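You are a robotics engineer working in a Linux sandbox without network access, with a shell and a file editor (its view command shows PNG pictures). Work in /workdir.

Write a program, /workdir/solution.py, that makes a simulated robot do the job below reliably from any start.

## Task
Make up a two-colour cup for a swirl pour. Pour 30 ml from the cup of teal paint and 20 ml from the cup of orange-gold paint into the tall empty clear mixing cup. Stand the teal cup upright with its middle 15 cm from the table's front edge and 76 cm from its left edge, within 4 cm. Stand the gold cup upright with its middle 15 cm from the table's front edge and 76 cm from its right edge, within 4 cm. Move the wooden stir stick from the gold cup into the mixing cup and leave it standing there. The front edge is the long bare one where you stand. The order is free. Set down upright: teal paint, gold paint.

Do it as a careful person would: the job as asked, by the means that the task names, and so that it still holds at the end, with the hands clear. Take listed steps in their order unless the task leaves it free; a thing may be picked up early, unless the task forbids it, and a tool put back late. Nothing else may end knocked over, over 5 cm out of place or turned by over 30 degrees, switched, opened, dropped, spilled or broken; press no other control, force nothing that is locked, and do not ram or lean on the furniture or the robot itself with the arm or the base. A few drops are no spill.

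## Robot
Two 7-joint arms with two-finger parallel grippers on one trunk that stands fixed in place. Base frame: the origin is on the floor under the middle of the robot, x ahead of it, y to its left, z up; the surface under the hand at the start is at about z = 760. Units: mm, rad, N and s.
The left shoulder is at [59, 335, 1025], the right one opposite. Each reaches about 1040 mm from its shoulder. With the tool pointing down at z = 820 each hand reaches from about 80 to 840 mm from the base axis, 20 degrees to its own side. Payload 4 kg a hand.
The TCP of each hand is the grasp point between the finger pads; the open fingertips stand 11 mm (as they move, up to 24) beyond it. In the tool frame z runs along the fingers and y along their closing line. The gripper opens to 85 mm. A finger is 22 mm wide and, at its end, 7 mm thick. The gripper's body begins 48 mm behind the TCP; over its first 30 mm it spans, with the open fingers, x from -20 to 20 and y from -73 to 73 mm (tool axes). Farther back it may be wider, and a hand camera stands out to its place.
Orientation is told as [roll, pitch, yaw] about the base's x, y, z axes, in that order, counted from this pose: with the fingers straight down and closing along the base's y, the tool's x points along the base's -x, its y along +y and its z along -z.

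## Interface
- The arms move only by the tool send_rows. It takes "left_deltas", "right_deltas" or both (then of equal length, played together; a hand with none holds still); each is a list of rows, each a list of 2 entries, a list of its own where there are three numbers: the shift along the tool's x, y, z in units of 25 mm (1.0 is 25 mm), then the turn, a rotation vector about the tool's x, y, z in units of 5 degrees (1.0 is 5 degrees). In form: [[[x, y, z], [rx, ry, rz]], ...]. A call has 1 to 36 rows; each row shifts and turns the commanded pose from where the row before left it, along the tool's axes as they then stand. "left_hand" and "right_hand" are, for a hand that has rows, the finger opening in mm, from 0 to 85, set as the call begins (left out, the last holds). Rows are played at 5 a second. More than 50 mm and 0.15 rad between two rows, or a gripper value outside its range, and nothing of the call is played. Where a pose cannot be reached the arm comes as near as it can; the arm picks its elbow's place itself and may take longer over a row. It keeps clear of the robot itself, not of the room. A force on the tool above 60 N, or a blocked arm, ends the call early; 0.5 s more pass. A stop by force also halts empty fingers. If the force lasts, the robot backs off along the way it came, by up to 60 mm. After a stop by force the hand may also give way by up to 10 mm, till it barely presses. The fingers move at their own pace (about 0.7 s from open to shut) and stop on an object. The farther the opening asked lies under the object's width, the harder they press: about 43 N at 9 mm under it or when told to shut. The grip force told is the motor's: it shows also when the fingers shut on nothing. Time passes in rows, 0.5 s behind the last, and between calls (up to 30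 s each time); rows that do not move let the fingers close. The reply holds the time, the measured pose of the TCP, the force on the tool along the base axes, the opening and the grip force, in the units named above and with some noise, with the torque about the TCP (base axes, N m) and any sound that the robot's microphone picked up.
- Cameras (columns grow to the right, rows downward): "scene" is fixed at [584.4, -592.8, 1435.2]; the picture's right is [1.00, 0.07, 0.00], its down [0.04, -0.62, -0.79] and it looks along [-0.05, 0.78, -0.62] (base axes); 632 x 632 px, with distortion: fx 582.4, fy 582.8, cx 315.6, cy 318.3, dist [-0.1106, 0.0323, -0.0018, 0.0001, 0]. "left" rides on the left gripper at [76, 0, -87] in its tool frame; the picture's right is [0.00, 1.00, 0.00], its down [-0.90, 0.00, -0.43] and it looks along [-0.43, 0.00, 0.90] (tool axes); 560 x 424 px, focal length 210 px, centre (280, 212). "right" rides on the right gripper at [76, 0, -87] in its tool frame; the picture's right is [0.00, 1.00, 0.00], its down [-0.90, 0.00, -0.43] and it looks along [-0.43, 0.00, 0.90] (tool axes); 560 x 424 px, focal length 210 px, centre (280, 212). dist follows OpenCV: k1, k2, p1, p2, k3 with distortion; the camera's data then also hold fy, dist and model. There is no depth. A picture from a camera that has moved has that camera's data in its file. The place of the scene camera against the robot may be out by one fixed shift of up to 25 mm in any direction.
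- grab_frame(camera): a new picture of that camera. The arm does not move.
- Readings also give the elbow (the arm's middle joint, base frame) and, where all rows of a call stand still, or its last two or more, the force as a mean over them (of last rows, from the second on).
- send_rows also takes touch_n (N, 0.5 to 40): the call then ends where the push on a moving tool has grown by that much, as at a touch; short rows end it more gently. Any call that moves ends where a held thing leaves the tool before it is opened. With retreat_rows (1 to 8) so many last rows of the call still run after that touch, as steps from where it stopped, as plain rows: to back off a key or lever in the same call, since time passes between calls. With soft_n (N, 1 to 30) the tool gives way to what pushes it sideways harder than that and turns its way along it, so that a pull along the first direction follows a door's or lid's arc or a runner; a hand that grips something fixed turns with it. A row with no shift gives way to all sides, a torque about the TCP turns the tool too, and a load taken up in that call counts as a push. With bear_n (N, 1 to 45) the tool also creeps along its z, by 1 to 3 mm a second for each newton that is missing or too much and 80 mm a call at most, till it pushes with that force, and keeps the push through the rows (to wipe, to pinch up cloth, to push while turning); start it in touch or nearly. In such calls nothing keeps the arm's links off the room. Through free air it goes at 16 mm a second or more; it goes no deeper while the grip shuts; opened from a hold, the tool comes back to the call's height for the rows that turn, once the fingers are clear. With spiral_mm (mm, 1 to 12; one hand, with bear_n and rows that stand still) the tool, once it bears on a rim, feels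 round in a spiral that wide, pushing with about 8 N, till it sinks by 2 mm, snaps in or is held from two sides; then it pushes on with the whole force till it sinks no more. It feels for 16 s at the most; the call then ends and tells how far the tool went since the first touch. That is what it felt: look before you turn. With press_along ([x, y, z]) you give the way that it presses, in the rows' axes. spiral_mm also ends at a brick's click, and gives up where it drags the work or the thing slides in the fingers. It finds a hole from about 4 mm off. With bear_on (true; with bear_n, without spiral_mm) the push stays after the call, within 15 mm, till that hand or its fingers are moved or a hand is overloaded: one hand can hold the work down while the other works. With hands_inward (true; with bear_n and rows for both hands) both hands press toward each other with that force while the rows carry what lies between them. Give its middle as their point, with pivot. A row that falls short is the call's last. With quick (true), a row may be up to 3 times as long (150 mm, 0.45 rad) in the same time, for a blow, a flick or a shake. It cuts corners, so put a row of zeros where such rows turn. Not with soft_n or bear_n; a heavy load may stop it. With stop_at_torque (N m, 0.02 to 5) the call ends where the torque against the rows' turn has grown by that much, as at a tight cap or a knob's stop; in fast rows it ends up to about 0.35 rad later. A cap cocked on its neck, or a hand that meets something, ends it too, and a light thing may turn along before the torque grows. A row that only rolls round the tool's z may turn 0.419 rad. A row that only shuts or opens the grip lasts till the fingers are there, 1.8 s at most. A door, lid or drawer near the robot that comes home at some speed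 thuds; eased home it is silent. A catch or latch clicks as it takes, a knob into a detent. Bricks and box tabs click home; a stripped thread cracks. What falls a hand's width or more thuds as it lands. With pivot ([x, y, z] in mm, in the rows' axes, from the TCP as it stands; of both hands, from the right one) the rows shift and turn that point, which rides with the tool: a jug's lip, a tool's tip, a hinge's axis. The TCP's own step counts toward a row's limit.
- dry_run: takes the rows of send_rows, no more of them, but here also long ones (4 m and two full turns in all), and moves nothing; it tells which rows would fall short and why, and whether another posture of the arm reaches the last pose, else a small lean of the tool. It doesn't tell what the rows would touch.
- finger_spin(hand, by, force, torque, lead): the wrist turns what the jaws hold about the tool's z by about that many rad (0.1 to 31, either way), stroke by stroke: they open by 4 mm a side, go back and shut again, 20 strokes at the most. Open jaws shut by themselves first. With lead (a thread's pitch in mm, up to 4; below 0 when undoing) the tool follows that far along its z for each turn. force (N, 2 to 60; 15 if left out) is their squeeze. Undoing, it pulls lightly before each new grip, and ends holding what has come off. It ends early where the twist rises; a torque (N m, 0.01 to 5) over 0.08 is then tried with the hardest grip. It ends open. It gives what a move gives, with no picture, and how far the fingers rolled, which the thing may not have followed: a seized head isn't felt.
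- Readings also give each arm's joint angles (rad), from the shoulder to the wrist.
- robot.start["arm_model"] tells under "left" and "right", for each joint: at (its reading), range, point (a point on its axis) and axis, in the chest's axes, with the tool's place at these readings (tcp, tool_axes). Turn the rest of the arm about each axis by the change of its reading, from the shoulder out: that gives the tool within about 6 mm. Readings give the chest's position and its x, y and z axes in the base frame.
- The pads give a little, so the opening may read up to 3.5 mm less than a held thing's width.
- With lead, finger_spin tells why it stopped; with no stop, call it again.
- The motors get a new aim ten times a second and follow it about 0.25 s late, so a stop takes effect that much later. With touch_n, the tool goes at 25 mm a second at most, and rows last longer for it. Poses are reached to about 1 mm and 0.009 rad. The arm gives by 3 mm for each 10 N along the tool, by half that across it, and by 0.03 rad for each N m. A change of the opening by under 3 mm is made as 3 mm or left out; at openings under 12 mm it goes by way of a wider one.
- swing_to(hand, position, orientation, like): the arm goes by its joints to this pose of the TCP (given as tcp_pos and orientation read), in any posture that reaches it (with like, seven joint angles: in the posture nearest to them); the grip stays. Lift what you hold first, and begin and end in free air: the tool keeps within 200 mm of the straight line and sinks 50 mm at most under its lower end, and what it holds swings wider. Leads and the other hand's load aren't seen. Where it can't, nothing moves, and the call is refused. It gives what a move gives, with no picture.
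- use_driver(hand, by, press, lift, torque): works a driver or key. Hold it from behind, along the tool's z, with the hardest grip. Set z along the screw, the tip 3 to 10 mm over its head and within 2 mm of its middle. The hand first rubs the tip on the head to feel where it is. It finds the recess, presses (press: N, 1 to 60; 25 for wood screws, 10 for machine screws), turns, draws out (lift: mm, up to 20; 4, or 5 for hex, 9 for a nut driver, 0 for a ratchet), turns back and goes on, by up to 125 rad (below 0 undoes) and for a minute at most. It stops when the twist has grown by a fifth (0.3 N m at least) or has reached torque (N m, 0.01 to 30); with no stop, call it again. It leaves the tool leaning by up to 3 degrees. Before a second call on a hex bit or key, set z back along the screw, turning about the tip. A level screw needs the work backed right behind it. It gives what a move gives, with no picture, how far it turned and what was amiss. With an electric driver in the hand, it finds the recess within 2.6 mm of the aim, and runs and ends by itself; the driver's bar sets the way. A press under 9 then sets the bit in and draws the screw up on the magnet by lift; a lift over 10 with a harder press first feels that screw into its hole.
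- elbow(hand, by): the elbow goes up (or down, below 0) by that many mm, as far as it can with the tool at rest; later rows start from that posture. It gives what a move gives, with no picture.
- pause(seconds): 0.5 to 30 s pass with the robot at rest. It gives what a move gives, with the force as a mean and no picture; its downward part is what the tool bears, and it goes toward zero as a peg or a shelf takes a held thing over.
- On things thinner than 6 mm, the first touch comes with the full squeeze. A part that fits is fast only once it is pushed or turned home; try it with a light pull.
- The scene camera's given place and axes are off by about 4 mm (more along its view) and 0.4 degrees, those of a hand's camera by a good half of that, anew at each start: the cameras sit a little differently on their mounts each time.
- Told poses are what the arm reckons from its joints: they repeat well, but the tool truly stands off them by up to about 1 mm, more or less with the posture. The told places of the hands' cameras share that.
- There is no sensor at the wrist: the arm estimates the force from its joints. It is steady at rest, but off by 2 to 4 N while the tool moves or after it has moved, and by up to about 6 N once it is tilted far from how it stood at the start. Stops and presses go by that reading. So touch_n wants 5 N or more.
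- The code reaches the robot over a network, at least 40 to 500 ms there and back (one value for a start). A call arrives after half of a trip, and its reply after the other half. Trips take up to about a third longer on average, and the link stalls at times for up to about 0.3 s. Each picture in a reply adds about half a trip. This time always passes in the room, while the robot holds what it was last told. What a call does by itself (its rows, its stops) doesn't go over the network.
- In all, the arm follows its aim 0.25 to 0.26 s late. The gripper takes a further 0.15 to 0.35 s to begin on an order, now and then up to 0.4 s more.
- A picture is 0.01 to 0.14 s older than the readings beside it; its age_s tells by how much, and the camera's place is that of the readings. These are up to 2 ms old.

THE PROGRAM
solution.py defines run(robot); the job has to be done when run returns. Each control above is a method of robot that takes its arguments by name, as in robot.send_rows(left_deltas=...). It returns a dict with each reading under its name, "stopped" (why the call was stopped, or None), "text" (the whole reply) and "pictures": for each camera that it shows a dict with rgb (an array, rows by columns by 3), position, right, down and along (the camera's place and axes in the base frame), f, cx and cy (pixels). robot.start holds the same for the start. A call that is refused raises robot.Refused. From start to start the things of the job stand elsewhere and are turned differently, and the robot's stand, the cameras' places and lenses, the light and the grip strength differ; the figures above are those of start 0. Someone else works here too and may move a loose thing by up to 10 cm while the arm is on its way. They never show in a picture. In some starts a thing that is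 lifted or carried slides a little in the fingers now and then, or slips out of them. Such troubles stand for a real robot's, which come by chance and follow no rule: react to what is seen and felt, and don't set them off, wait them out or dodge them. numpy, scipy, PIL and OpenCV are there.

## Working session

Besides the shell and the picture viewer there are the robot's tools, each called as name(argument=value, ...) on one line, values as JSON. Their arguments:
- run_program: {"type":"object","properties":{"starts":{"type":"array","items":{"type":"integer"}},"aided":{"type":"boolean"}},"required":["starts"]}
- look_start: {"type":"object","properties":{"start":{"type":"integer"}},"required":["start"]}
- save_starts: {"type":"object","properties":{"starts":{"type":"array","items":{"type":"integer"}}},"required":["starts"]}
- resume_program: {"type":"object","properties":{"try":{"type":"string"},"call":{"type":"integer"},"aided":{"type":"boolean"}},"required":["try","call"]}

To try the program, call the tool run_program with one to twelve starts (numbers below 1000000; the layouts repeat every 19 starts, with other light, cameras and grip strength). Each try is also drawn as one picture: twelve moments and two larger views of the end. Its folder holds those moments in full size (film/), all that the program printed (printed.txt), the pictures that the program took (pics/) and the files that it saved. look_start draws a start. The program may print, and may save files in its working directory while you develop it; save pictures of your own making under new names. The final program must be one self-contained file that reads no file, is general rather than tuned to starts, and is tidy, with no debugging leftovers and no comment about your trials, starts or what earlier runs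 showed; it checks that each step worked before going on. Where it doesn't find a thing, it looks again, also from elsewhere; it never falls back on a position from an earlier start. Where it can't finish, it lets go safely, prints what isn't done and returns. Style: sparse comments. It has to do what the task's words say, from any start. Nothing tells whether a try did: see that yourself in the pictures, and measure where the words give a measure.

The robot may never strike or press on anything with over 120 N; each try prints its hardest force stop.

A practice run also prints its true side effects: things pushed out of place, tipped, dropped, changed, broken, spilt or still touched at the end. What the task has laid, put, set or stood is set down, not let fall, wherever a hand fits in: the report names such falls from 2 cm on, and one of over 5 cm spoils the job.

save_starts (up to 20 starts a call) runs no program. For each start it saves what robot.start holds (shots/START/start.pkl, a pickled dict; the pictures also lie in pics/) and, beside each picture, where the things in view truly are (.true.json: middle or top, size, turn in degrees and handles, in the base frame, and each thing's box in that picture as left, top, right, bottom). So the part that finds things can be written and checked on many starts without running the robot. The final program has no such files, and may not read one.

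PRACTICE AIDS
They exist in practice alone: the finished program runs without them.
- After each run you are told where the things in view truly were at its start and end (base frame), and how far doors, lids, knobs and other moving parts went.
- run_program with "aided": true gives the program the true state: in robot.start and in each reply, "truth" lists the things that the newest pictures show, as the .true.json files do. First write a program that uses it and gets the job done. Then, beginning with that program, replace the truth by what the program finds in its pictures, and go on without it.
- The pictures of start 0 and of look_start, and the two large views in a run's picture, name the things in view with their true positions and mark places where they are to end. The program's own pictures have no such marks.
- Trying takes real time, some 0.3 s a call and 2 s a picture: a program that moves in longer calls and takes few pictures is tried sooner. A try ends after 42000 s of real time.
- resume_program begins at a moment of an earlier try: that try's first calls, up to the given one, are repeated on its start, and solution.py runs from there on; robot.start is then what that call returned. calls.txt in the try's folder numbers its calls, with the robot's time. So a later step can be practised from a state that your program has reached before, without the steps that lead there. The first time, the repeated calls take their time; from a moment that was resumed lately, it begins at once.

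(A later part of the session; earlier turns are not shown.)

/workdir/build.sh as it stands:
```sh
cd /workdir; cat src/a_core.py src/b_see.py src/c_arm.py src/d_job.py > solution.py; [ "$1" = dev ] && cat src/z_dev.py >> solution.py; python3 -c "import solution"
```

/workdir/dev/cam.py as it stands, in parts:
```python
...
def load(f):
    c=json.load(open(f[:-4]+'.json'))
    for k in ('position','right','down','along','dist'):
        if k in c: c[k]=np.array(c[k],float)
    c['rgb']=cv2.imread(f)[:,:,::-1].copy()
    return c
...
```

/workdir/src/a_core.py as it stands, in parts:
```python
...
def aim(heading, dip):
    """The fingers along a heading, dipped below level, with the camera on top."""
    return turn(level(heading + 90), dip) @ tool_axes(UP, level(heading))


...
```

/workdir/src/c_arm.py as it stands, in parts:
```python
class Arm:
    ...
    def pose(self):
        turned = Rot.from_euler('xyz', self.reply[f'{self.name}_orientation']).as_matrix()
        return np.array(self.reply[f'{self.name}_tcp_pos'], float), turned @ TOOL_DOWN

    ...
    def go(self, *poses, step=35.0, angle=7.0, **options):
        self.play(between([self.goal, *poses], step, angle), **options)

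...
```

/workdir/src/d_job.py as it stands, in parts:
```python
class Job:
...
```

```bash
cd /workdir; cat src/d_job.py
```

```text
class Job:
    def __init__(self, robot):
        self.left, self.right = Arm(robot, 'left'), Arm(robot, 'right')
        self.front = self.goals = None      # the middle of the table's front edge; where the paint cups belong
        self.display = self.plate = None    # the display's middle and heading; the spot to weigh on
        self.cups, self.others = {}, []     # places by name; places and outlines of the bystanders
        self.sticks = {}                    # by cup, the azimuth that its stick leans to
        self.held = None                    # arm, name, way and slant of the cup in hand
        self.stick_grip = None              # azimuth, side and slant of the stick in the left hand
        self.poured = dict.fromkeys(MILLILITRES, 0.0)

    # Where things are

    def rim(self, xy):
        on_scale = np.all(np.abs(xy - self.plate) < [100, 75])
        return at(xy, (SCALE_Z if on_scale else TABLE_Z) + CUP_HEIGHT)

    def obstacles(self, without=None):
        return self.others + [(xy, STICK_CUP if name in self.sticks else BARE_CUP)
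                              for name, xy in self.cups.items() if name != without]

    def measure_table(self):
        corners = []
        for arm in (self.left, self.right):
            for x, y in ((470, 700), (380, 620), (560, 780), (560, 600), (380, 800)):
                arm.swing([x, y * arm.side, 1040], aim(75 * arm.side, 60))
                if (corner := find_corner(arm.look(), arm.side)) is not None:
                    corners.append(corner)
                    break
            else:
                raise Trouble(f"the table's {arm.name} corner was not found")
        left, right = corners
        leftward, ahead = (level(bearing(left - right) - a)[:2] for a in (0, 90))
        self.front = (left + right) / 2
        self.goals = {'teal': left - leftward * FROM_SIDE + ahead * FROM_FRONT,
                      'gold': right + leftward * FROM_SIDE + ahead * FROM_FRONT}
        self.park(self.left)

    def find_scale(self):
        for x, y in itertools.product((170, 260), (-480, -380, -600, -150, 100)):
            self.right.go((at(self.front + [x, y], 1020), aim(0, 62)), width=0)
            shot = self.right.look()
            if (rough := find_display(shot, shot['position'], 200, range(-30, 31, 6))) and self.fix_scale(shot, *rough):
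                return
        raise Trouble('the scale was not found')

    def fix_scale(self, shot, near, heading):
        if found := find_display(shot, near, 14, heading + np.arange(-4, 5)):
            self.display = found
            self.plate = found[0] + level(found[1])[:2] * 90
        return bool(found)

    def sweep(self, centre):
        """Three pictures of a place from different sides, or from as near as the right hand gets."""
        shots = []
        for offset, heading in (([-150, -140], 15), ([-190, -40], 0), ([-150, 60], 0)):
            xy = np.clip(centre + offset, [230, -720], [720, self.front[1] + 190])
            with contextlib.suppress(Trouble):
                self.right.go((at(xy, 1020), aim(heading, 62)), width=0)
            shots.append(self.right.look())
        return shots

    def survey(self):
        centre, shots = self.front + [380, 0], []
        for offset in ([50, 20], [-50, 0], [110, -60], [-160, 0]):
            shots += self.sweep(centre + offset)
            jugs = find_rims(shots, centre, TABLE_Z + JUG_HEIGHT, 420, 0.5, JUG_R)
            self.cups, self.others = {}, [(xy, JUG) for _, xy in jugs]
            for score, xy in find_rims(shots, centre, TABLE_Z + CUP_HEIGHT, 420, 0.44):
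                if any(apart(xy, other) < 65 for other, _ in self.obstacles()):
                    continue
                kind = content(shots, self.rim(xy))
                name = 'mixing' if kind == 'nothing' else kind
                if name == 'other' or name in self.cups or score < 0.5:
                    self.others.append((xy, STICK_CUP))
                else:
                    self.cups[name] = xy
            leans = {name: find_stick(shots, self.rim(xy)) for name, xy in self.cups.items() if name != 'mixing'}
            self.sticks = {name: azimuth for name, azimuth in leans.items() if azimuth is not None}
            if len(self.cups) == 3 and len(self.sticks) == 2:
                break
        self.park(self.right)
        if missing := {'teal', 'gold', 'mixing'} - set(self.cups):
            raise Trouble(f"the {' and the '.join(sorted(missing))} cup was not found")

    def search(self, name):
        """Finds a cup again, near where it last was."""
        last, shots = self.cups[name], []
        for offset in ([0, 0], [60, 70], [-30, -90]):
            shots += self.sweep(last + offset)
            found = []
            for z in (TABLE_Z + CUP_HEIGHT, SCALE_Z + CUP_HEIGHT):
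                for score, xy in find_rims(shots, last, z, 150, 0.46):
                    if self.rim(xy)[2] == z and all(apart(xy, other) > 60 for other, _ in self.obstacles(name)):
                        kind = content(shots, self.rim(xy))
                        if name in (kind, 'mixing'):
                            found.append((score + (apart(xy, last) < 12) - (kind == 'other') / 4, xy))
            if found:
                self.cups[name] = max(found, key=lambda f: f[0])[1]
                if (azimuth := find_stick(shots, self.rim(self.cups[name]))) is not None:
                    self.sticks[name] = azimuth
                return
        raise Trouble(f'the {name} cup was not found again')

    def confirm(self, shot, name, within, least=0.45):
        """Where the picture shows a cup's rim, if that is near enough to where it should be."""
        xy = self.cups[name]
        rims = find_rims([shot], xy, self.rim(xy)[2], 45, least, spacing=4)
        for score, found in rims:
            if apart(found, xy) <= within and score > 0.85 * rims[0][0]:
                return found
        raise Trouble(f'the {name} cup is not where it was')

    # Moving the cups

    def park(self, arm):
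        p, R = arm.goal
        arm.go((at(p, max(p[2], 940)), R), (at([520, self.front[1] + 420 * arm.side], 985), aim(-10 * arm.side, 70)))

    def carry_poses(self, name, end, way, end_way, slant):
        points = route(self.cups[name], end, self.obstacles(name))
        floors = np.interp(apart(points, self.plate), [170, 215], [SCALE_Z, TABLE_Z])
        ways = np.linspace(way, end_way, len(points))
        return [hold_pose(at(xy, z + CUP_HEIGHT + CARRY_HEIGHT), w, slant) for xy, z, w in zip(points, floors, ways)]

    def plan_pinch(self, arm, name, end):
        """The first grip with room to go in by the cup's wall and to carry it on."""
        xy, around = self.cups[name], self.obstacles(name)
        grips, stick = [(way, POUR_SLANT) for way in (-65, -50, -80, -35, -100, -20, -120, 0)], []
        if name in self.sticks:
            away = bearing(xy - arm.shoulder[:2])
            grips = [(away + np.sign(slant) * way, slant) for slant in np.array([-15, -28, 15, 28]) * arm.side
                     for way in (-35, -20, -50, -5, -65, 10, -80, 25)]
            points = stick_points(self.rim(xy), self.sticks[name], range(40, 151, 10), (-6, 0, 6))
            stick = [(p[:2], ([TABLE_Z, p[2]], [2, 2])) for p in points.reshape(-1, 3)]
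        for gap, (way, slant) in itertools.product((6, 2), grips):
            hold = hold_pose(self.rim(xy), way, slant)
            down = between([*way_out(hold, way)[::-1], hold], 8, 8)
            if not arm.spans(down) or clearance(down, hand_spheres(STRADDLE), around + stick) < gap:
                continue
            for end_way in way - np.sign(slant) * np.array([0, 35, 70]):
                carry = self.carry_poses(name, end, way, end_way, slant)
                if (arm.spans(carry + way_out(carry[-1], end_way))
                        and clearance(carry, hand_spheres(5, slant), around) >= gap
                        and arm.reaches([down[0], hold] + carry)):
                    return way, slant, end_way
        raise Trouble(f'there is no room to take the {name} cup')

    def holds_cup(self):
        return self.held is not None and 3 < self.held[0].width() < 11

    def take_cup(self, arm, name, end):
        way, slant, end_way = self.plan_pinch(arm, name, end)
        arm.go(way_out(hold_pose(self.rim(self.cups[name]), way, slant), way)[-1], width=STRADDLE)
        self.cups[name] = self.confirm(arm.look(), name, 12)
        hold = hold_pose(self.rim(self.cups[name]), way, slant)
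        low, high, view = way_out(hold, way)
        arm.settle()
        with arm.or_back_to(high, view):
            arm.go(high, low, step=18)
            self.confirm(arm.look(), name, 7, least=0.35)
            arm.go(hold, step=5, touch_n=8.0)
        arm.grip(0)
        self.held = arm, name, way, slant
        if not self.holds_cup():
            raise Trouble(f'the fingers missed the wall of the {name} cup')
        return end_way

    def carry(self, end, end_way):
        arm, name, way, slant = self.held
        poses = self.carry_poses(name, end, way, end_way, slant)
        try:
            arm.go(poses[0], step=4)
            if self.holds_cup():
                arm.go(*poses[1:])
            if not self.holds_cup():
                raise Trouble(f'the {name} cup slipped out')
        except Trouble:
            self.retrace(poses)
            raise
        self.cups[name], self.held = end, (arm, name, end_way, slant)
        if name in self.sticks:
            self.sticks[name] += end_way - way

    def retrace(self, poses):
        """Brings the cup back to the first of these poses or, if it has left the hand, notes where."""
        arm, name, _, slant = self.held
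        p, R = arm.pose()
        if self.holds_cup():
            nearest = np.argmin([apart(p, q) for q, _ in poses])
            arm.go(*poses[nearest::-1], step=22, angle=5)
        else:
            grip, axes = wall_pinch(slant)
            self.cups[name] = (p - R @ axes.T @ grip)[:2]

    def let_go(self):
        arm, name, way, slant = self.held
        if self.holds_cup():
            arm.settle()
            arm.lower(hold_pose(self.rim(self.cups[name]), way, slant))
        arm.grip(STRADDLE)
        self.held = None
        arm.go(*way_out(arm.goal, way), step=14)

    def move_cup(self, arm, name, end, end_way=None):
        planned = end_way if self.held else self.take_cup(arm, name, end)
        self.carry(end, planned if end_way is None else end_way)
        self.let_go()
        self.cups[name] = self.confirm(arm.look(), name, 35)

    def place(self, name):
        """Stands a paint cup where it belongs."""
        arm = self.left if name == 'teal' and name in self.sticks else self.right
        for _ in range(3):
            if apart(self.cups[name], self.goals[name]) < 18:
                return self.park(arm)
            self.move_cup(arm, name, self.goals[name])
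        raise Trouble(f'the {name} cup does not stay in its place')

    # The sticks

    def workable(self, poses, width, without=None):
        path = between([self.left.goal, *poses], 20, 8)
        return (self.left.spans(path[2:] + poses) and self.left.reaches(poses)
                and clearance(path[1:] + poses, hand_spheres(width), self.obstacles(without)) >= 5)

    def view_stick(self, name):
        """Looks into a cup from above, and tells whether a stick stands in it."""
        self.sticks.pop(name, None)
        for offset, heading in (([-70, 20], -10), ([-40, 90], -50)):
            self.left.go((at(self.cups[name] + offset, 980), aim(heading, 70)), width=26)
            shot = self.left.look()
            self.cups[name] = self.confirm(shot, name, 14)
            if (azimuth := find_stick([shot], self.rim(self.cups[name]))) is not None:
                self.sticks[name] = azimuth
                return True
        return False

    def holds_stick(self):
        return self.stick_grip is not None and self.left.width() > 0.7

    def draw_stick(self, name):
        """Takes the stick out of a cup, if one is in it, and holds it aside."""
        if self.stick_grip:
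            return
        if not self.view_stick(name):
            print(f'No stick is in the {name} cup.')
            return self.park(self.left)
        arm, rim, azimuth = self.left, self.rim(self.cups[name]), self.sticks[name]
        for side, slant in itertools.product((1, -1), (0, 20, -20, 40, -40)):
            pinch = stick_pose(stick_foot(rim, azimuth), azimuth, STICK_LEAN, side, slant)
            out = stick_pose(rim + UP * 20, azimuth, 20, side, slant)
            if self.workable([backed(pinch, 50), pinch, out], 26, name):
                break
        else:
            raise Trouble(f'there is no room to take the stick from the {name} cup')
        arm.go(backed(pinch, 50), step=25)
        self.confirm(arm.look(), name, 12)
        arm.settle()
        with arm.or_back_to(backed(pinch, 50)):
            arm.go(pinch, step=5, touch_n=8.0)
            arm.grip(0)
            if not 0.7 < arm.width() < 4:
                arm.grip(26)
                raise Trouble(f'the fingers missed the stick in the {name} cup')
        del self.sticks[name]
        self.stick_grip = azimuth, side, slant
        arm.go(shifted(pinch, UP * 8), step=4)
        arm.go(out, step=15)
        if not self.holds_stick():
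            raise Trouble(f'the stick slipped back into the {name} cup')
        self.hold_stick_aside()

    def hold_stick_aside(self):
        azimuth, side, slant = self.stick_grip
        foot = at(self.front + [230, 370], TABLE_Z + CUP_HEIGHT + 20)
        for azimuth in (azimuth, 90, 45, 135, 0, 180, -45):
            aside = stick_pose(foot, azimuth, 20, side, slant)
            up = at(self.left.goal[0], max(self.left.goal[0][2], aside[0][2])), self.left.goal[1]
            if self.workable([up, aside], 2):
                return self.left.go(up, aside, step=30)
        raise Trouble('there is no room to hold the stick aside')

    def stand_stick(self, name):
        if self.stick_grip:
            self.insert_stick(name)
        if not self.view_stick(name):
            raise Trouble(f'no stick is seen standing in the {name} cup')
        self.park(self.left)

    def insert_stick(self, name):
        arm, (first, side, slant) = self.left, self.stick_grip

        def poses(azimuth):
            foot = self.rim(self.cups[name]) - level(azimuth) * 11
            return [stick_pose(foot + UP * height, azimuth, 24, side, slant) for height in (20, -64, -83)]

        turns = first + np.array([0, 30, -30, 60, -60, 90, -90])
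        azimuth = next((a for a in turns if self.workable(poses(a), 2, name)), None)
        if azimuth is None:
            raise Trouble(f'there is no room to stand the stick in the {name} cup')
        arm.go(poses(azimuth)[0], step=30)
        self.cups[name] = self.confirm(arm.look(), name, 14, least=0.4)
        arm.settle()
        if not self.holds_stick():
            raise Trouble('the stick slipped out')
        arm.go(*poses(azimuth)[:2], step=15)
        arm.lower(poses(azimuth)[2])
        arm.grip(30)
        self.stick_grip = None
        arm.go(backed(arm.goal, 55), step=12)

    def lay_stick_down(self):
        """The last resort for a stick that no cup will take."""
        _, side, slant = self.stick_grip
        foot = at(self.front + [150, 330], TABLE_Z)
        self.left.go(stick_pose(foot + UP * 110, 90, 20, side, slant), stick_pose(foot + UP * 15, 90, 65, side, slant), step=20)
        self.left.lower(shifted(self.left.goal, -UP * 18))
        self.left.grip(30)
        self.stick_grip = None
        self.left.go(backed(self.left.goal, 55), step=12)

    # Dosing

    def weigh(self, name):
        arm = self.right
        if self.held or apart(self.cups[name], self.plate) > 35:
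            self.move_cup(arm, name, self.plate, -65)
        for heading, z in ((-25, 900), (-25, 850), (-55, 900), (0, 880)):
            arm.go((at(self.display[0] - level(heading)[:2] * 57, 935), aim(heading, 65)), width=60)
            arm.go((at(arm.goal[0], z), arm.goal[1]))
            readings = [read_display(shot, *self.display) for shot in (arm.look() for _ in range(3))
                        if self.fix_scale(shot, *self.display)]
            readings = [grams for grams in readings if grams]
            if len(readings) > 1 and np.ptp(readings) <= 1:
                arm.go((at(arm.goal[0], 940), arm.goal[1]))
                return float(np.mean(readings))
        self.find_scale()
        raise Trouble('the scale could not be read')

    def plan_pour(self):
        """Where to wait beside the mixing cup, the lip's way, and the poses from there up over it."""
        arm, name, way_now, _ = self.held
        rim = self.rim(self.cups['mixing'])
        for way, side in itertools.product((-100, -115, -85, -130), (-120, -150, -90, 180, 150, 120)):
            station = (rim + level(side) * 120)[:2]
            carry = self.carry_poses(name, station, way_now, way, POUR_SLANT)
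            rise = [carry[-1], hold_pose(at(station, rim[2] + 101), way, tilt=20), pour_pose(rim, way, 35)]
            tip = [pour_pose(rim, way, tilt) for tilt in (50, 60, 70, 86)]
            path = carry + between(rise + tip, 15, 5)
            if (arm.spans(path) and clearance(path, hand_spheres(5, POUR_SLANT), self.obstacles(name)) >= 6
                    and arm.reaches(carry[::3] + rise + tip)):
                return station, way, rise
        raise Trouble('there is no room to pour')

    def pour(self, name, tilt):
        arm = self.right
        self.take_cup(arm, name, self.cups[name])
        station, way, rise = self.plan_pour()
        self.carry(station, way)
        self.cups['mixing'] = self.confirm(arm.look(), 'mixing', 14, least=0.38)

        def tipped(*tilts):
            return [pour_pose(self.rim(self.cups['mixing']), way, t) for t in tilts]

        try:
            arm.go(*rise[1:], step=22, angle=5)
            self.confirm(arm.look(), 'mixing', 12, least=0.3)
            arm.settle()
            if not self.holds_cup():
                raise Trouble(f'the {name} cup slipped out')
            arm.go(*tipped(35, 50), step=15, angle=5)
            arm.play(tipped(*np.linspace(50, tilt, 11)[1:], *[tilt] * 18, *np.linspace(tilt, 45, 9)[1:]))
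            arm.go(*tipped(35, 35, 35), step=22, angle=5)
        finally:
            self.retrace(between(rise[:1] + rise + tipped(50), 22, 5))

    def dose(self, name):
        full = grams = self.retry(self.weigh, name)
        remaining, steeper = full - MILLILITRES[name] * DENSITY, 0.0
        for _ in range(6):
            # The thick paint runs by some 3 g or not at all.
            if grams - remaining < 2.5:
                break
            try:
                self.pour(name, pour_tilt(grams, remaining) + steeper)
                tipped = True
            except Trouble as trouble:
                self.recover(name, trouble)
                tipped = False
            before, grams = grams, self.retry(self.weigh, name)
            self.poured[name] = (full - grams) / DENSITY
            if tipped and before - grams < 1:
                steeper += 0.8
        print(f'Poured {self.poured[name]:.1f} ml of {name} paint ({full:.0f} g before, {grams:.0f} g after).')

    # The whole job

    def free_hands(self):
        if self.held:
            self.let_go()
        if self.holds_stick():
            self.hold_stick_aside()
        else:
            self.stick_grip = None
        for arm in [self.right] if self.stick_grip else [self.left, self.right]:
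            self.park(arm)
            arm.swing(*arm.goal)

    def recover(self, name, trouble):
        print(f'Looking again: {trouble}.')
        self.free_hands()
        for cup in dict.fromkeys((name, 'mixing')):
            self.search(cup)
        self.park(self.right)

    def retry(self, step, name):
        for _ in range(3):
            try:
                return step(name)
            except Trouble as trouble:
                self.recover(name, trouble)
        return step(name)

    def add_colour(self, name, stick_into):
        try:
            self.retry(self.place, name)
            self.retry(self.draw_stick, name)
            self.dose(name)
            self.retry(self.place, name)
            if self.stick_grip:
                self.retry(self.stand_stick, stick_into)
        except Trouble as trouble:
            print(f'Giving up on the {name} cup: {trouble}.')
            self.free_hands()
            for cup in (stick_into, name):
                with contextlib.suppress(Trouble):
                    if self.holds_stick():
                        self.stand_stick(cup)
            if self.holds_stick():
                self.lay_stick_down()
            self.free_hands()

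    def check_place(self, name):
        self.view_stick(name)
        self.park(self.left)
        if apart(self.cups[name], self.goals[name]) > 25:
            self.place(name)

    def undone(self):
        items = [f'pouring {ml:.0f} ml of {name} paint ({self.poured[name]:.0f} ml are in)'
                 for name, ml in MILLILITRES.items() if abs(self.poured[name] - ml) > 0.15 * ml]
        items += [f'standing the {name} cup in its place' for name in MILLILITRES
                  if name not in self.cups or apart(self.cups[name], self.goals[name]) > 35]
        return items + ['standing the stick in the mixing cup'] * ('mixing' not in self.sticks)


def run(robot):
    job = Job(robot)
    try:
        job.measure_table()
        job.find_scale()
        job.survey()
        job.add_colour('teal', stick_into='teal')
        job.add_colour('gold', stick_into='mixing')
        for name in MILLILITRES:
            job.retry(job.check_place, name)
    except Trouble as trouble:
        print(f'Stopping: {trouble}.')
        with contextlib.suppress(Trouble):
            if job.front is not None:
                job.free_hands()
    undone = job.undone()
    print(f"Not done: {'; '.join(undone)}." if undone else 'The job is done.')
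```

```bash
cd /workdir; cat src/c_arm.py
```

```text
class Arm:
    def __init__(self, robot, name):
        self.robot, self.name, self.side = robot, name, 1 if name == 'left' else -1
        self.shoulder = np.array([59.0, 335.0 * self.side, 1025.0])
        self.reply = robot.start
        self.goal = self.pose()

    def pose(self):
        turned = Rot.from_euler('xyz', self.reply[f'{self.name}_orientation']).as_matrix()
        return np.array(self.reply[f'{self.name}_tcp_pos'], float), turned @ TOOL_DOWN

    def width(self):
        return self.reply[f'{self.name}_width']

    def look(self):
        return prepare(self.robot.grab_frame(camera=self.name)['pictures'][self.name], self.width())

    def rows(self, poses):
        rows = [[(R0.T @ (p1 - p0) / 25).tolist(), (Rot.from_matrix(R0.T @ R1).as_rotvec() / rad(5)).tolist()]
                for (p0, R0), (p1, R1) in zip([self.goal] + poses, poses)]
        return {f'{self.name}_deltas': rows}

    def spans(self, poses):
        """A quick test of reach, by the wrist's distance from the shoulder."""
        return all(260 < apart(backed(pose, 310)[0], self.shoulder) < 724 for pose in poses)

    def reaches(self, poses):
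        with contextlib.suppress(self.robot.Refused):
            some = poses[::-(len(poses) // 37 + 1)][::-1]
            return 'every row is in reach' in self.robot.dry_run(**self.rows(some))['text']
        return False

    def send(self, control, **arguments):
        try:
            self.reply = control(**arguments)
        except self.robot.Refused as refusal:
            raise Trouble(f'a move of the {self.name} hand was refused ({refusal})') from refusal

    def play(self, poses, width=None, **options):
        if width is not None:
            options[f'{self.name}_hand'] = float(width)
        for i in range(0, len(poses), 36):
            part = poses[i:i + 36]
            self.send(self.robot.send_rows, **self.rows(part), **options)
            self.goal = part[-1]
            if self.reply['stopped'] or apart(self.pose()[0], self.goal[0]) > 8:
                self.goal = self.pose()
                raise Trouble(f"the {self.name} hand did not arrive ({self.reply['stopped'] or 'out of reach'})")

    def go(self, *poses, step=35.0, angle=7.0, **options):
        self.play(between([self.goal, *poses], step, angle), **options)

    def lower(self, pose):
        """Goes there gently, or only as far as a touch."""
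        with contextlib.suppress(Trouble):
            self.go(pose, step=2.5, touch_n=6.0)

    @contextlib.contextmanager
    def or_back_to(self, *poses):
        """Backs out through these poses if the work at hand goes wrong."""
        try:
            yield
        except Trouble:
            self.go(*poses, step=14)
            raise

    def grip(self, width):
        for _ in range(3):
            with contextlib.suppress(Trouble):
                return self.play([self.goal] * 2, width)

    def settle(self):
        """Counts the next move from where the hand really is."""
        self.send(self.robot.pause, seconds=0.5)
        self.goal = self.pose()

    def swing(self, p, R):
        """Goes there with the elbow up and out, and the wrist's joints mid-range."""
        self.send(self.robot.swing_to, hand=self.name, position=list(map(float, p)),
                  orientation=Rot.from_matrix(R @ TOOL_DOWN).as_euler('xyz').tolist(),
                  like=[-0.9, 0.4, -0.2, 1.5, 0.0, 1.0, 0.0])
        self.goal = self.pose()
```

```bash
cd /workdir; cat runs/022_start7/printed.txt; sed -n '205,260p' runs/022_start7/calls.txt | cut -c1-220; cat src/y_faults.py
```

```text
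FAULT carry
Looking again: injected drop.
Poured 29.1 ml of teal paint (67 g before, 35 g after).
FAULT draw_stick
Looking again: the left hand did not arrive (out of reach).
FAULT weigh
Looking again: the scale could not be read.
Poured 19.1 ml of gold paint (68 g before, 47 g after).
The job is done.
205 354.7 s send_rows
206 354.9 s grab_frame
207 357.6 s send_rows
208 359.3 s send_rows
209 360.8 s send_rows
210 364.5 s send_rows
211 365.7 s pause
212 367.8 s send_rows
213 369.3 s send_rows
214 371.8 s send_rows
215 372.0 s grab_frame
216 374.5 s send_rows
217 375.4 s send_rows
218 375.6 s grab_frame
219 375.9 s grab_frame
220 376.3 s grab_frame
221 377.4 s send_rows
222 378.7 s send_rows
223 378.9 s grab_frame
224 379.2 s grab_frame
225 379.6 s grab_frame
226 381.8 s send_rows
227 382.7 s send_rows
228 382.9 s grab_frame
229 383.2 s grab_frame
230 383.6 s grab_frame
231 386.1 s send_rows
232 387.1 s send_rows
233 387.4 s grab_frame
234 387.7 s grab_frame
235 388.1 s grab_frame
236 390.0 s send_rows
237 390.2 s grab_frame
238 390.6 s dry_run
239 391.7 s send_rows
240 393.4 s send_rows
241 398.9 s swing_to
242 400.8 s send_rows
243 401.0 s grab_frame
244 402.6 s send_rows
245 402.8 s grab_frame
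246 404.5 s send_rows
247 404.7 s grab_frame
248 407.7 s send_rows
249 407.9 s grab_frame
250 409.9 s send_rows
251 410.1 s grab_frame
252 411.7 s send_rows
253 411.9 s grab_frame
254 416.1 s send_rows
255 416.4 s dry_run
256 417.7 s send_rows
257 417.9 s grab_frame
258 419.2 s pause
259 421.0 s send_rows
260 421.2 s grab_frame


# ---- fault injection
_F = {}
def _once(method, when, action):
    orig = getattr(Job, method); done = []
    def f(self, *a, **k):
        if not done and when(self, *a):
            done.append(1); print('FAULT', method); action(self, *a)
        return orig(self, *a, **k)
    setattr(Job, method, f)
def _shift(cup, by):
    def act(self, *a): self.cups[cup] = self.cups[cup] + by
    return act
def _drop_cup(self, end, end_way):
    arm = self.held[0]; go = arm.go; n = [0]
    def bad(*poses, **k):
        if len(poses) > 4:
            arm.go = go; h = len(poses) // 2
            go(*poses[:h], **k); arm.grip(22); go(shifted(arm.goal, UP * 22)); arm.grip(0); raise Trouble('injected drop')
        return go(*poses, **k)
    arm.go = bad
def _miss_stick(self, name):
    global find_stick
    orig = find_stick
    def bad(shots, rim):
        global find_stick
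        find_stick = orig; return orig(shots, rim) + 55
    find_stick = bad
def _miss_cup(self, arm, name, end):
    orig = self.confirm; n = [0]
    def bad(shot, name, *a, **k):
        n[0] += 1
        if n[0] == 1: return orig(shot, name, *a, **k) + level(-65)[:2] * 12.5
        del self.confirm; return self.cups[name]
    self.confirm = bad
def _no_insert(self, *a):
    def bad(name): raise Trouble('injected no insert')
    self.insert_stick = bad
def _spill(self, name):
    true = self.cups['mixing']; g0 = self.weigh(name); self.others.append((true, BARE_CUP)); self.cups['mixing'] = true + [-130, 0]
    self.confirm = lambda shot, n, *a, **k: self.cups[n] if n == 'mixing' else Job.confirm(self, shot, n, *a, **k)
    self.pour(name, 86); del self.confirm; self.cups['mixing'] = true; self.others.pop(); print('SPILL', g0, self.weigh(name))
def _scale_off(self, name):
    self.plate = self.plate + [10, 30]; self.display = self.display[0] + [10, 30], self.display[1]
_run = run
def run(robot):
    x = round([t for t in robot.start['truth'] if t['name'] == 'empty mixing cup'][0]['centre'][0])
    is_ = lambda n: (lambda self, *a: n in a)
    if x == 642:
        _once('place', is_('teal'), _shift('teal', [-70, 30])); _once('pour', is_('teal'), _shift('mixing', [-40, 60])); _once('stand_stick', is_('mixing'), _shift('mixing', [50, -60]))
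    if x == 557:
        _once('draw_stick', is_('teal'), _shift('teal', [40, -70])); _once('pour', is_('gold'), _shift('gold', [20, 25])); _once('place', is_('gold'), _shift('gold', [-25, 15])); _once('pour', is_('teal'), _shift('mixing', [15, -25]))
    if x == 599:
        _once('draw_stick', is_('gold'), _miss_stick); _once('carry', lambda self, *a: self.held[1] == 'teal' and self.stick_grip, _drop_cup); _once('weigh', is_('gold'), _scale_off)
    if x == 614:
        _once('take_cup', lambda self, *a: 'teal' in a and self.stick_grip, _miss_cup); _once('stand_stick', is_('mixing'), _no_insert)
    if x == 613:
        _once('place', lambda self, n: n == 'teal' and self.stick_grip, _spill)
        def off(self, name): self.goals['teal'] = self.goals['teal'] + [30, 50]; self.goals['gold'] = self.goals['gold'] + [-30, 40]
        _once('check_place', is_('teal'), off)
    _run(robot)
```

```bash
cd /workdir; cat src/b_see.py; cat src/z_dev.py; ls runs | tail -30
```

```text
# Seeing

DIGITS = """
..######.. ...####... ..#######. ..######.. .....###.. ########.. ..######.. ########## .#######.. .#######..
.####.###. ..#####... .###..###. .###.####. ....#####. ###....... .###..###. .######### ###...###. .###..###.
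.##....### .##.###... .##....### .##....### ....#####. ##........ .##....... .......##. ##.....##. ###....##.
.##....### ....###... .......### .......### ...######. ##........ ###....... ......###. ##.....##. ###....###
###....### ....###... .......### .......##. ..##..###. ###....... ###....... ......##.. ###...###. ##.....###
###....### ....###... .......##. .....####. ..#...###. ########.. #######... .....##... .#######.. ###....###
###....### ....###... .....####. ....####.. .##...###. #########. #########. ....###... .#######.. ###...####
###....### ....###... ....####.. .....####. .#....###. ......###. ###...###. ....##.... ####.####. .#########
###....### ....###... ...###.... .......##. ##....###. .......##. ###....### ...###.... ##.....##. ...#######
###....### ....###... ..###..... .......### ########## .......### ###....### ...###.... ##.....### .......###
.##....### ....###... .###...... .......### ########## .......##. ###....### ...##..... ##.....### .......##.
.###...##. ....###... .###...... ###....### ......###. ##....###. .##....##. ..###..... ###...###. .##...###.
..#######. ..######## ########## .########. ......###. ########.. .########. ..###..... #########. .#######..
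...#####.. ..######## ########## ..######.. .......#.. .######... ..######.. ..###..... .#######.. ..#####...
"""


def prepare(shot, width):
    """The picture as floats with its colour cast taken out, and NaN where the hand is in the way."""
    side = np.array([[0, 227], [14, 250], [45, 280], [85, 281], [300, 440]]) + [20 + 0.9 * width, 0]
    outline = np.vstack([side, side[::-1] * [-1, 1]]) + [shot['cx'], 0]
    image = shot['rgb'].astype(np.float32)
    hand = cv2.fillPoly(np.zeros(image.shape[:2], np.uint8), [outline.astype(np.int32)], 1) > 0
    image *= 200 / np.percentile(image[~hand], 70, axis=0).clip(20)
    image[hand] = np.nan
    return {'rgb': image, **{k: np.asarray(shot[k], float) for k in ('position', 'right', 'down', 'along', 'f', 'cx', 'cy')}}


def sample(shot, points, image=None):
    """What the picture, or an image made from it, shows at these points; NaN where they are not seen."""
    image = shot['rgb'] if image is None else image
    q = points - shot['position']
    depth = (q @ shot['along']).clip(1e-3)
    maps = [(shot[middle] + shot['f'] * (q @ shot[axis]) / depth).clip(-9, 9999).astype(np.float32).reshape(-1, q.shape[-2])
            for middle, axis in (('cx', 'right'), ('cy', 'down'))]
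    values = cv2.remap(image, *maps, cv2.INTER_LINEAR, borderMode=cv2.BORDER_CONSTANT, borderValue=[np.nan] * 4)
    return values.reshape(q.shape[:-1] + image.shape[2:])


def patch(centre, z, ahead, across, step=1.0, heading=0.0):
    """Level points round a centre, laid out as seen from above with the heading at the top."""
    a, b = np.meshgrid(np.arange(ahead, -ahead - 1e-6, -step), np.arange(across, -across - 1e-6, -step), indexing='ij')
    return at(centre, z) + a[..., None] * level(heading) + b[..., None] * level(heading + 90)


def hsv(colours):
    row = np.nan_to_num(colours, nan=128.0).astype(np.float32).reshape(1, -1, 3) / 255
    return np.moveaxis(cv2.cvtColor(row, cv2.COLOR_RGB2HSV).reshape(colours.shape), -1, 0)


def find_corner(shot, side):
    """The table's front corner on that side, where its top stands out from the floor along two edges."""
    grey = np.log(shot['rgb'].mean(2) + 10)
    best = 0.17, None
    for heading in range(-12, 13, 3):
        points = patch(shot['position'][:2] + [-120, 200 * side], TABLE_Z, 380, 380, 2, heading)[::-1, ::side]
        top = sample(shot, points, grey)
        edges = []
        for across, along in ((0, 1), (1, 0)):
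            step = np.nan_to_num(np.roll(top, -2, across) - np.roll(top, 2, across)).clip(-0.4, 0.4)
            edge = ndimage.uniform_filter1d(step, 50, along, mode='constant')
            edges.append(np.roll(edge, -25, along) - np.roll(edge, 25, along).clip(0))
        score = ndimage.gaussian_filter(np.minimum(*edges), 1)
        if score.max() > best[0]:
            best = score.max(), points.reshape(-1, 3)[score.argmax(), :2]
    return best[1]


def ring_fit(shot, centre, z, reach, radius):
    """For each place round the centre, how well edges follow a level ring about it, and how much of it is seen."""
    size = int(radius) + 5
    grey = cv2.GaussianBlur(np.sqrt(shot['rgb'].mean(2) + 10), (0, 0), 0.7)
    dv, du = np.gradient(sample(shot, patch(centre, z, reach + size, reach + size), grey))
    seen = np.isfinite(du + dv)
    if not seen.any():
        return np.zeros((2, 2 * reach + 1, 2 * reach + 1))
    slope = np.nan_to_num(du + 1j * dv)
    grain = np.percentile(np.abs(slope[seen]) ** 2, 30) + 1e-9
    edges = slope ** 2 / (ndimage.gaussian_filter(np.abs(slope) ** 2, 1.5) + 4 * grain)
    v, u = np.mgrid[-size:size + 1, -size:size + 1]
    ring = np.exp(-0.5 * ((np.hypot(u, v) - radius) / 1.5) ** 2)
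    ring /= ring.sum()
    fit = signal.fftconvolve(edges, ring * np.exp(-2j * np.arctan2(v, u)), 'valid').real
    return np.array([fit, signal.fftconvolve(seen, ring, 'valid')])


def find_rims(shots, centre, z, reach, least, radius=RIM_R - 0.5, spacing=30):
    """Scores and middles of the rims at that height round a centre, best first."""
    fits, seen = np.swapaxes([ring_fit(shot, centre, z, reach, radius) for shot in shots], 0, 1)
    if len(shots) > 1:
        fits = ndimage.gaussian_filter(ndimage.grey_dilation(fits, (1, 3, 3)), (0, 1, 1))
    score = fits.sum(0) / seen.sum(0).clip(0.7 * min(len(shots), 2))
    peaks = (score == ndimage.maximum_filter(score, 2 * spacing + 1)) & (score > least)
    return sorted(zip(score[peaks], patch(centre, z, reach, reach)[peaks][:, :2]), key=lambda rim: -rim[0])


def content(shots, rim):
    """What is in a cup: 'teal', 'gold', 'other' or 'nothing'."""
    body = np.array([patch(rim, rim[2] - depth, 15, 15, 3) for depth in (72, 58, 44)])
    hue, saturation, value = hsv(np.array([sample(shot, body) for shot in shots]))
    kinds = {'teal': (185 < hue) & (hue < 215) & (saturation > 0.55),
             'gold': (17 < hue) & (hue < 45) & (saturation > 0.7),
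             'other': (saturation > 0.45) | (value < 0.35)}
    return next((kind for kind, hits in kinds.items() if hits.mean((1, 2, 3)).max() > 0.15), 'nothing')


def find_stick(shots, rim):
    """The azimuth of the wooden stick that leans out of a cup, or None."""
    azimuths = np.arange(-90, 270, 2)
    points = np.array([stick_points(rim, a, range(104, 146, 3), [-6, -3, 0, 3, 6, -15, -12, 12, 15]) for a in azimuths])
    hue, saturation, value = hsv(np.array([sample(shot, points) for shot in shots]))
    wood = (20 < hue) & (hue < 45) & (0.27 < saturation) & (saturation < 0.58) & (value > 0.3)
    score = wood[:, :, :5].mean((2, 3)) - wood[:, :, 5:].mean((2, 3))
    score = ndimage.gaussian_filter1d(score, 1.5, mode='wrap').max(0)
    return float(azimuths[score.argmax()]) if score.max() > 0.45 else None


def find_display(shot, near, reach, headings):
    """The middle and heading of the scale's display, a pale oblong in a black plate, or None."""
    step = 1.0 if reach < 60 else 2.0
    inside = patch((0, 0), 0, 17, 36, step)
    model = ((np.abs(inside[..., 0]) < 12.2) & (np.abs(inside[..., 1]) < 30)).astype(np.float32)
    best = 0.75, None
    for heading in headings:
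        points = patch(near, SCALE_Z + 1, reach + 17, reach + 36, step, heading)
        green = ndimage.grey_closing(np.nan_to_num(sample(shot, points)[..., 1]), int(5 / step) | 1)
        score = cv2.matchTemplate(green, model, cv2.TM_CCOEFF_NORMED)
        pale, dark = (cv2.matchTemplate(green, mask / mask.sum(), cv2.TM_CCORR) for mask in (model, 1 - model))
        score[pale < 1.8 * dark + 10] = 0
        i, j = np.unravel_index(score.argmax(), score.shape)
        if score[i, j] > best[0]:
            best = score[i, j], (points[i + model.shape[0] // 2, j + model.shape[1] // 2, :2], heading)
    return best[1]


def read_display(shot, centre, heading):
    """The number shown, or None where a digit is not plain."""
    ink = -np.nan_to_num(sample(shot, patch(centre, SCALE_Z + 1, 14, 32, 1 / 3, heading))[..., 1])
    ink = cv2.GaussianBlur(ink, (0, 0), 1.0)
    dots = np.array([[[c == '#' for c in word] for word in line.split()] for line in DIGITS.strip().split('\n')])
    glyphs = [np.kron(np.pad(dots[:, d], 1), np.ones((3, 3))).astype(np.float32) for d in range(10)]
    scores = np.array([cv2.matchTemplate(ink, cv2.GaussianBlur(g, (0, 0), 1.8), cv2.TM_CCOEFF_NORMED) for g in glyphs])
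    for cells in ((16, 50, 84), (33, 67)):
        fits = np.array([scores[:, 5:21, x - 7:x + 8].max((1, 2)) for x in cells])
        second, first = np.sort(fits, axis=1).T[-2:]
        if first.min() > 0.8 and (first - second).min() > 0.03:
            return int(''.join(map(str, fits.argmax(1))))
    return None


# ---- development hooks
import sys as _sys, json as _json
_LOG, _T, _J = [], {}, []
def _look(self):
    r = self.robot.grab_frame(camera=self.name)
    _T.update({x['name']: x for x in r.get('truth') or []})
    f = _sys._getframe(1)
    while f.f_code.co_name.startswith('<'): f = f.f_back
    _LOG.append(dict(cam=self.name, tag=f.f_code.co_name, line=f.f_lineno, name=f.f_locals.get('name'), clock=self.reply['clock'], position=list(map(float, r['pictures'][self.name]['position'])),
        seen=[x['name'] for x in r.get('truth') or []], truth={k: t for k, t in _T.items() if 'cup' in k or 'stick' in k or 'jug' in k or 'table' in k},
        cups={k: v.tolist() for k, v in _J[0].cups.items()}, sticks=dict(_J[0].sticks), width=self.width(), pose=[x.tolist() for x in self.pose()], joints=list(self.reply[self.name + '_joint angles'])))
    _json.dump(_LOG, open('log.json', 'w'))
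    return prepare(r['pictures'][self.name], self.width())
Arm.look = _look
_init, _confirm = Job.__init__, Job.confirm
def _new_init(self, robot):
    _J.append(self); _init(self, robot); _T.update({x['name']: x for x in robot.start.get('truth') or []})
def _new_confirm(self, shot, name, within, least=0.45):
    _LOG[-1].update(confirm=[name, within, least, float(self.rim(self.cups[name])[2])]); _json.dump(_LOG, open('log.json', 'w'))
    return _confirm(self, shot, name, within, least)
Job.__init__, Job.confirm = _new_init, _new_confirm
015_start318
015_start9
016_start116
016_start5
017_start116
017_start5
018_start116
018_start14
018_start3
018_start9
019_start9
020_start1
020_start10
020_start116
020_start15
020_start2
020_start4
020_start6
020_start9
021_start11
021_start12
021_start3
021_start5
021_start7
021_start8
022_start11
022_start3
022_start5
022_start7
022_start8
```

```bash
cd /workdir; ls runs/022_start7; python3 - <<'E'
import json, numpy as np
L=json.load(open('runs/022_start7/log.json'))
for i,l in enumerate(L):
    if 255<l['clock']<345: print(i,l['cam'],l['tag'],l['name'],round(l['clock'],1),np.round(l['pose'][0]),l['sticks'],np.round(l['joints'],2))
E
sed -n '150,205p' runs/022_start7/calls.txt | cut -c1-220 | tr '\n' ';'
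```

```text
calls.txt
film
film.png
log.json
pics
printed.txt
solution.py
37 left view_stick teal 258.2 [324. 118. 980.] {'gold': 98.0} [ 0.51 -0.02 -0.37  2.18  0.33  0.73 -0.92]
38 right take_cup gold 265.0 [ 703. -220.  937.] {'gold': 98.0, 'teal': 92.0} [-2.71 -1.1  -1.8   0.95 -1.34  1.72  2.18]
39 right take_cup gold 268.2 [ 695. -189.  884.] {'gold': 98.0, 'teal': 92.0} [-2.62 -1.16 -1.82  1.08 -1.38  1.61  2.23]
40 right move_cup gold 284.9 [ 364. -234.  938.] {'gold': 98.0, 'teal': 92.0} [-2.03 -0.75 -1.34  2.17 -0.99  1.48  2.81]
41 right sweep None 310.7 [ 238. -335. 1020.] {'teal': 92.0} [-1.13 -0.64 -0.07  2.43 -0.55  1.26  1.48]
42 right sweep None 313.6 [ 229. -236. 1020.] {'teal': 92.0} [-0.82 -0.99 -0.39  2.39 -0.58  1.28  0.58]
43 right sweep None 315.6 [ 237. -136. 1018.] {'teal': 92.0} [-0.78 -1.07 -0.72  2.23 -0.73  1.32  0.22]
44 right sweep None 318.3 [ 447. -171. 1020.] {'teal': 92.0, 'gold': 145.0} [-1.41 -0.46 -1.35  2.05 -0.8   0.83  0.69]
45 right sweep None 321.2 [ 406.  -70. 1018.] {'teal': 92.0, 'gold': 145.0} [-1.19 -0.64 -1.44  1.92 -0.6   0.88 -0.09]
46 right sweep None 323.0 [ 446.   31. 1019.] {'teal': 92.0, 'gold': 145.0} [-1.44 -0.65 -1.84  1.6  -0.44  0.93 -0.41]
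47 left view_stick gold 331.7 [ 314. -171.  981.] {'teal': 92.0} [ 0.94  0.6  -0.56  1.4   0.69  1.18 -1.48]
48 left draw_stick gold 334.2 [ 387. -115.  937.] {'teal': 92.0, 'gold': 90.0} [ 0.12  0.67 -0.93  1.75  0.32  0.55 -1.06]
150 254.6 s send_rows;151 256.2 s send_rows;152 258.2 s send_rows;153 258.4 s grab_frame;154 261.4 s send_rows;155 261.7 s dry_run;156 265.0 s send_rows;157 265.2 s grab_frame;158 266.5 s pause;159 268.2 s send_rows;160 268.4 s grab_frame;161 271.1 s send_rows;162 272.8 s send_rows;163 274.3 s send_rows;164 277.6 s send_rows;165 278.8 s pause;166 280.9 s send_rows;167 282.4 s send_rows;168 284.9 s send_rows;169 285.1 s grab_frame;170 288.9 s send_rows;171 293.2 s send_rows;172 298.1 s send_rows;173 301.4 s swing_to;174 302.5 s send_rows;175 308.0 s swing_to;176 310.7 s send_rows;177 310.9 s grab_frame;178 313.6 s send_rows;179 313.8 s grab_frame;180 315.6 s send_rows;181 315.8 s grab_frame;182 318.3 s send_rows;183 318.5 s grab_frame;184 321.2 s send_rows;185 321.4 s grab_frame;186 323.0 s send_rows;187 323.2 s grab_frame;188 327.6 s send_rows;189 331.7 s send_rows;190 331.9 s grab_frame;191 332.3 s dry_run;192 334.2 s send_rows;193 334.4 s grab_frame;194 335.8 s pause;195 338.7 s send_rows;196 340.4 s send_rows;197 341.5 s send_rows;198 343.8 s send_rows;199 344.0 s dry_run;200 348.5 s send_rows;201 348.7 s dry_run;202 351.4 s send_rows;203 351.6 s grab_frame;204 353.0 s pause;205 354.7 s send_rows;
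```

```bash
cd /workdir; grep -H "Looking\|Giving\|Stopping\|Not done" runs/02[01]_*/printed.txt; cat > solution.py <<'E'
def run(robot):
    print(robot.start['text'])
    print({k: v for k, v in robot.start.items() if k not in ('pictures', 'text', 'truth', 'arm_model')})
E
```

```text
(no output)
```

resume_program(try="022_start7", call=171)

```text
start 7: the program ran to its end; ended at 293 s after 0 calls; force stops 0; side effects: none; picture: runs/023_start7/film.png
truly, at the start (base frame, mm): teal paint cup middle [721.0, 104.0, 806.0], turned -90.0 degrees; empty mixing cup middle [599.0, -31.0, 806.0], turned 90.0 degrees; bare table front top [367.0, -50.0, 760.0], turned -90.0 degrees; gold paint cup middle [733.0, -180.0, 806.0], turned -90.0 degrees; gold stir stick middle [731.0, -161.0, 831.0], turned -173.0 degrees; cup pour top [599.0, -31.0, 766.0], turned 90.0 degrees; white stir stick middle [723.0, -298.0, 825.0], turned -103.0 degrees; berry stir stick middle [723.0, -69.0, 831.0], turned -171.0 degrees
truly, at the end (base frame, mm): teal paint cup middle [394.0, 100.0, 804.0], turned -81.0 degrees; empty mixing cup middle [599.0, -31.0, 806.0], turned 90.0 degrees; bare table front top [367.0, -50.0, 760.0], turned -90.0 degrees; gold paint cup middle [389.0, -193.0, 804.0], turned -89.0 degrees; gold stir stick middle [390.0, -174.0, 828.0], turned 180.0 degrees; cup pour top [599.0, -31.0, 766.0], turned 90.0 degrees; kitchen scale tare button middle [539.0, -605.0, 781.0], slid to -0.0 (shut 0.0, open 2.0); kitchen scale middle [625.0, -550.0, 771.0], turned -90.0 degrees; white stir stick middle [723.0, -298.0, 825.0], turned -103.0 degrees; teal stir stick middle [393.0, 119.0, 828.0], turned -179.0 degrees; measuring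 jug middle [747.0, -315.0, 822.0], turned 133.0 degrees; spinner plate middle [665.0, -810.0, 819.0], turned to -0.0 degrees (shut 0.0, open 360.0); paint spinner middle [665.0, -810.0, 815.0], turned -90.0 degrees; berry stir stick middle [723.0, -70.0, 830.0], turned -171.0 degrees; berry paint cup middle [726.0, -89.0, 806.0], turned -90.0 degrees
truly, parts that move: kitchen scale tare button slides from 0 (shut) to 2 (open) mm: -0 at the start, -0 to -0 on the way, -0 at the end; spinner plate turns from 0 (shut) to 360 (open) degrees: -0 at the start, -0 to -0 on the way, -0 at the end; gold bottle lid turns from 0 (shut) to 150 (open) degrees: 0 at the start, 0 to 0 on the way, 0 at the end
clock: 293.2
left_tcp_pos: [327.0, -152.3, 979.9]
left_orientation: [-0.002, 0.351, 2.966]
left_contact_force: [0.3, 1.6, 0.4]
left_wrist_torque: [-0.41, 0.21, -0.13]
left_width: 26.0
left_gripper_force: 0.1
left_joint angles: [1.164, 0.506, -0.106, 1.468, 0.421, 1.037, -1.269]
left_elbow: [145.9, 145.0, 1392.9]
left hand out of reach, approached as far as the arm can: row 17 (row 17: the arm would meet the other arm; short by 24.0 mm and 0.0 rad)
right_tcp_pos: [520.6, -467.5, 984.7]
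right_orientation: [-0.002, 0.353, -2.963]
right_contact_force: [0.0, -0.3, -0.4]
right_wrist_torque: [-0.12, -0.06, -0.11]
right_width: 22.1
right_gripper_force: 0.0
right_joint angles: [-2.709, -0.944, -1.358, 1.782, -1.267, 1.627, 1.593]
right_elbow: [367.8, -175.9, 1266.0]
left joints allow a turn about the tool's z of: [1.047, -0.873]
chest position: [0.0, -0.0, 1024.8]
chest axes: [[1.0, 0.0, 0.0], [0.0, 1.0, 0.0], [0.0, 0.0, 1.0]]
{'stopped': None, 'clock': 293.2, 'left_tcp_pos': [327.0, -152.3, 979.9], 'left_orientation': [-0.002, 0.351, 2.966], 'left_contact_force': [0.3, 1.6, 0.4], 'left_wrist_torque': [-0.41, 0.21, -0.13], 'left_width': 26.0, 'left_gripper_force': 0.1, 'left_joint angles': [1.164, 0.506, -0.106, 1.468, 0.421, 1.037, -1.269], 'left_elbow': [145.9, 145.0, 1392.9], 'left hand out of reach, approached as far as the arm can': 'row 17 (row 17: the arm would meet the other arm; short by 24.0 mm and 0.0 rad)', 'right_tcp_pos': [520.6, -467.5, 984.7], 'right_orientation': [-0.002, 0.353, -2.963], 'right_contact_force': [0.0, -0.3, -0.4], 'right_wrist_torque': [-0.12, -0.06, -0.11], 'right_width': 22.1, 'right_gripper_force': 0.0, 'right_joint angles': [-2.709, -0.944, -1.358, 1.782, -1.267, 1.627, 1.593], 'right_elbow': [367.8, -175.9, 1266.0], "left joints allow a turn about the tool's z of": [1.047, -0.873], 'chest position': [0.0, -0.0, 1024.8], 'chest axes': [[1.0, 0.0, 0.0], [0.0, 1.0, 0.0], [0.0, 0.0, 1.0]]}
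```

```bash
cd /workdir; sh build.sh; cat >> solution.py <<'E'


def run(robot):
    job = Job(robot)
    print(robot.start['right_elbow'], robot.start['right_joint angles'], robot.start['left_elbow'])
    r = robot.elbow(hand='right', by=250)
    print(r['text'])
    r = robot.elbow(hand='left', by=250)
    print(r['text'])
    job.left.reply = r; job.left.goal = job.left.pose()
    job.left.go((np.array([314., -171, 980]), aim(-10, 70)), width=26)
    print(job.left.reply['text'])
E
python3 - <<'E'
import json, numpy as np, glob
for d in sorted(glob.glob('runs/02[01]_*')):
    try: L=json.load(open(d+'/log.json'))
    except Exception as e: continue
    print(d, [ (l['tag'][:4], round(l['joints'][0],1)) for l in L if l['cam']=='right' and l['tag'] in('move_cup',)])
E
```

```text
runs/020_start1 []
runs/020_start10 []
runs/020_start116 []
runs/020_start15 []
runs/020_start2 []
runs/020_start4 []
runs/020_start6 []
runs/020_start9 []
runs/021_start11 [('move', -0.6), ('move', -0.6), ('move', 1.1), ('move', -0.2), ('move', -0.6), ('move', -0.6), ('move', 0.5)]
runs/021_start12 [('move', -0.6), ('move', -0.6), ('move', 1.1), ('move', -0.3), ('move', -0.6), ('move', -0.6), ('move', 0.5)]
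runs/021_start3 [('move', -0.6), ('move', -0.6), ('move', 1.0), ('move', -0.3), ('move', -0.6), ('move', -0.6), ('move', -0.6), ('move', 0.6)]
runs/021_start5 [('move', -0.8), ('move', -0.8), ('move', 1.1), ('move', -0.4), ('move', -0.9), ('move', -0.9), ('move', 0.3)]
runs/021_start7 [('move', -0.8), ('move', -0.8), ('move', 1.0), ('move', -0.4), ('move', -0.9), ('move', -0.9), ('move', 0.2)]
runs/021_start8 [('move', -0.6), ('move', -0.6), ('move', 1.1), ('move', -0.3), ('move', -0.6), ('move', -0.6), ('move', 0.5)]
```

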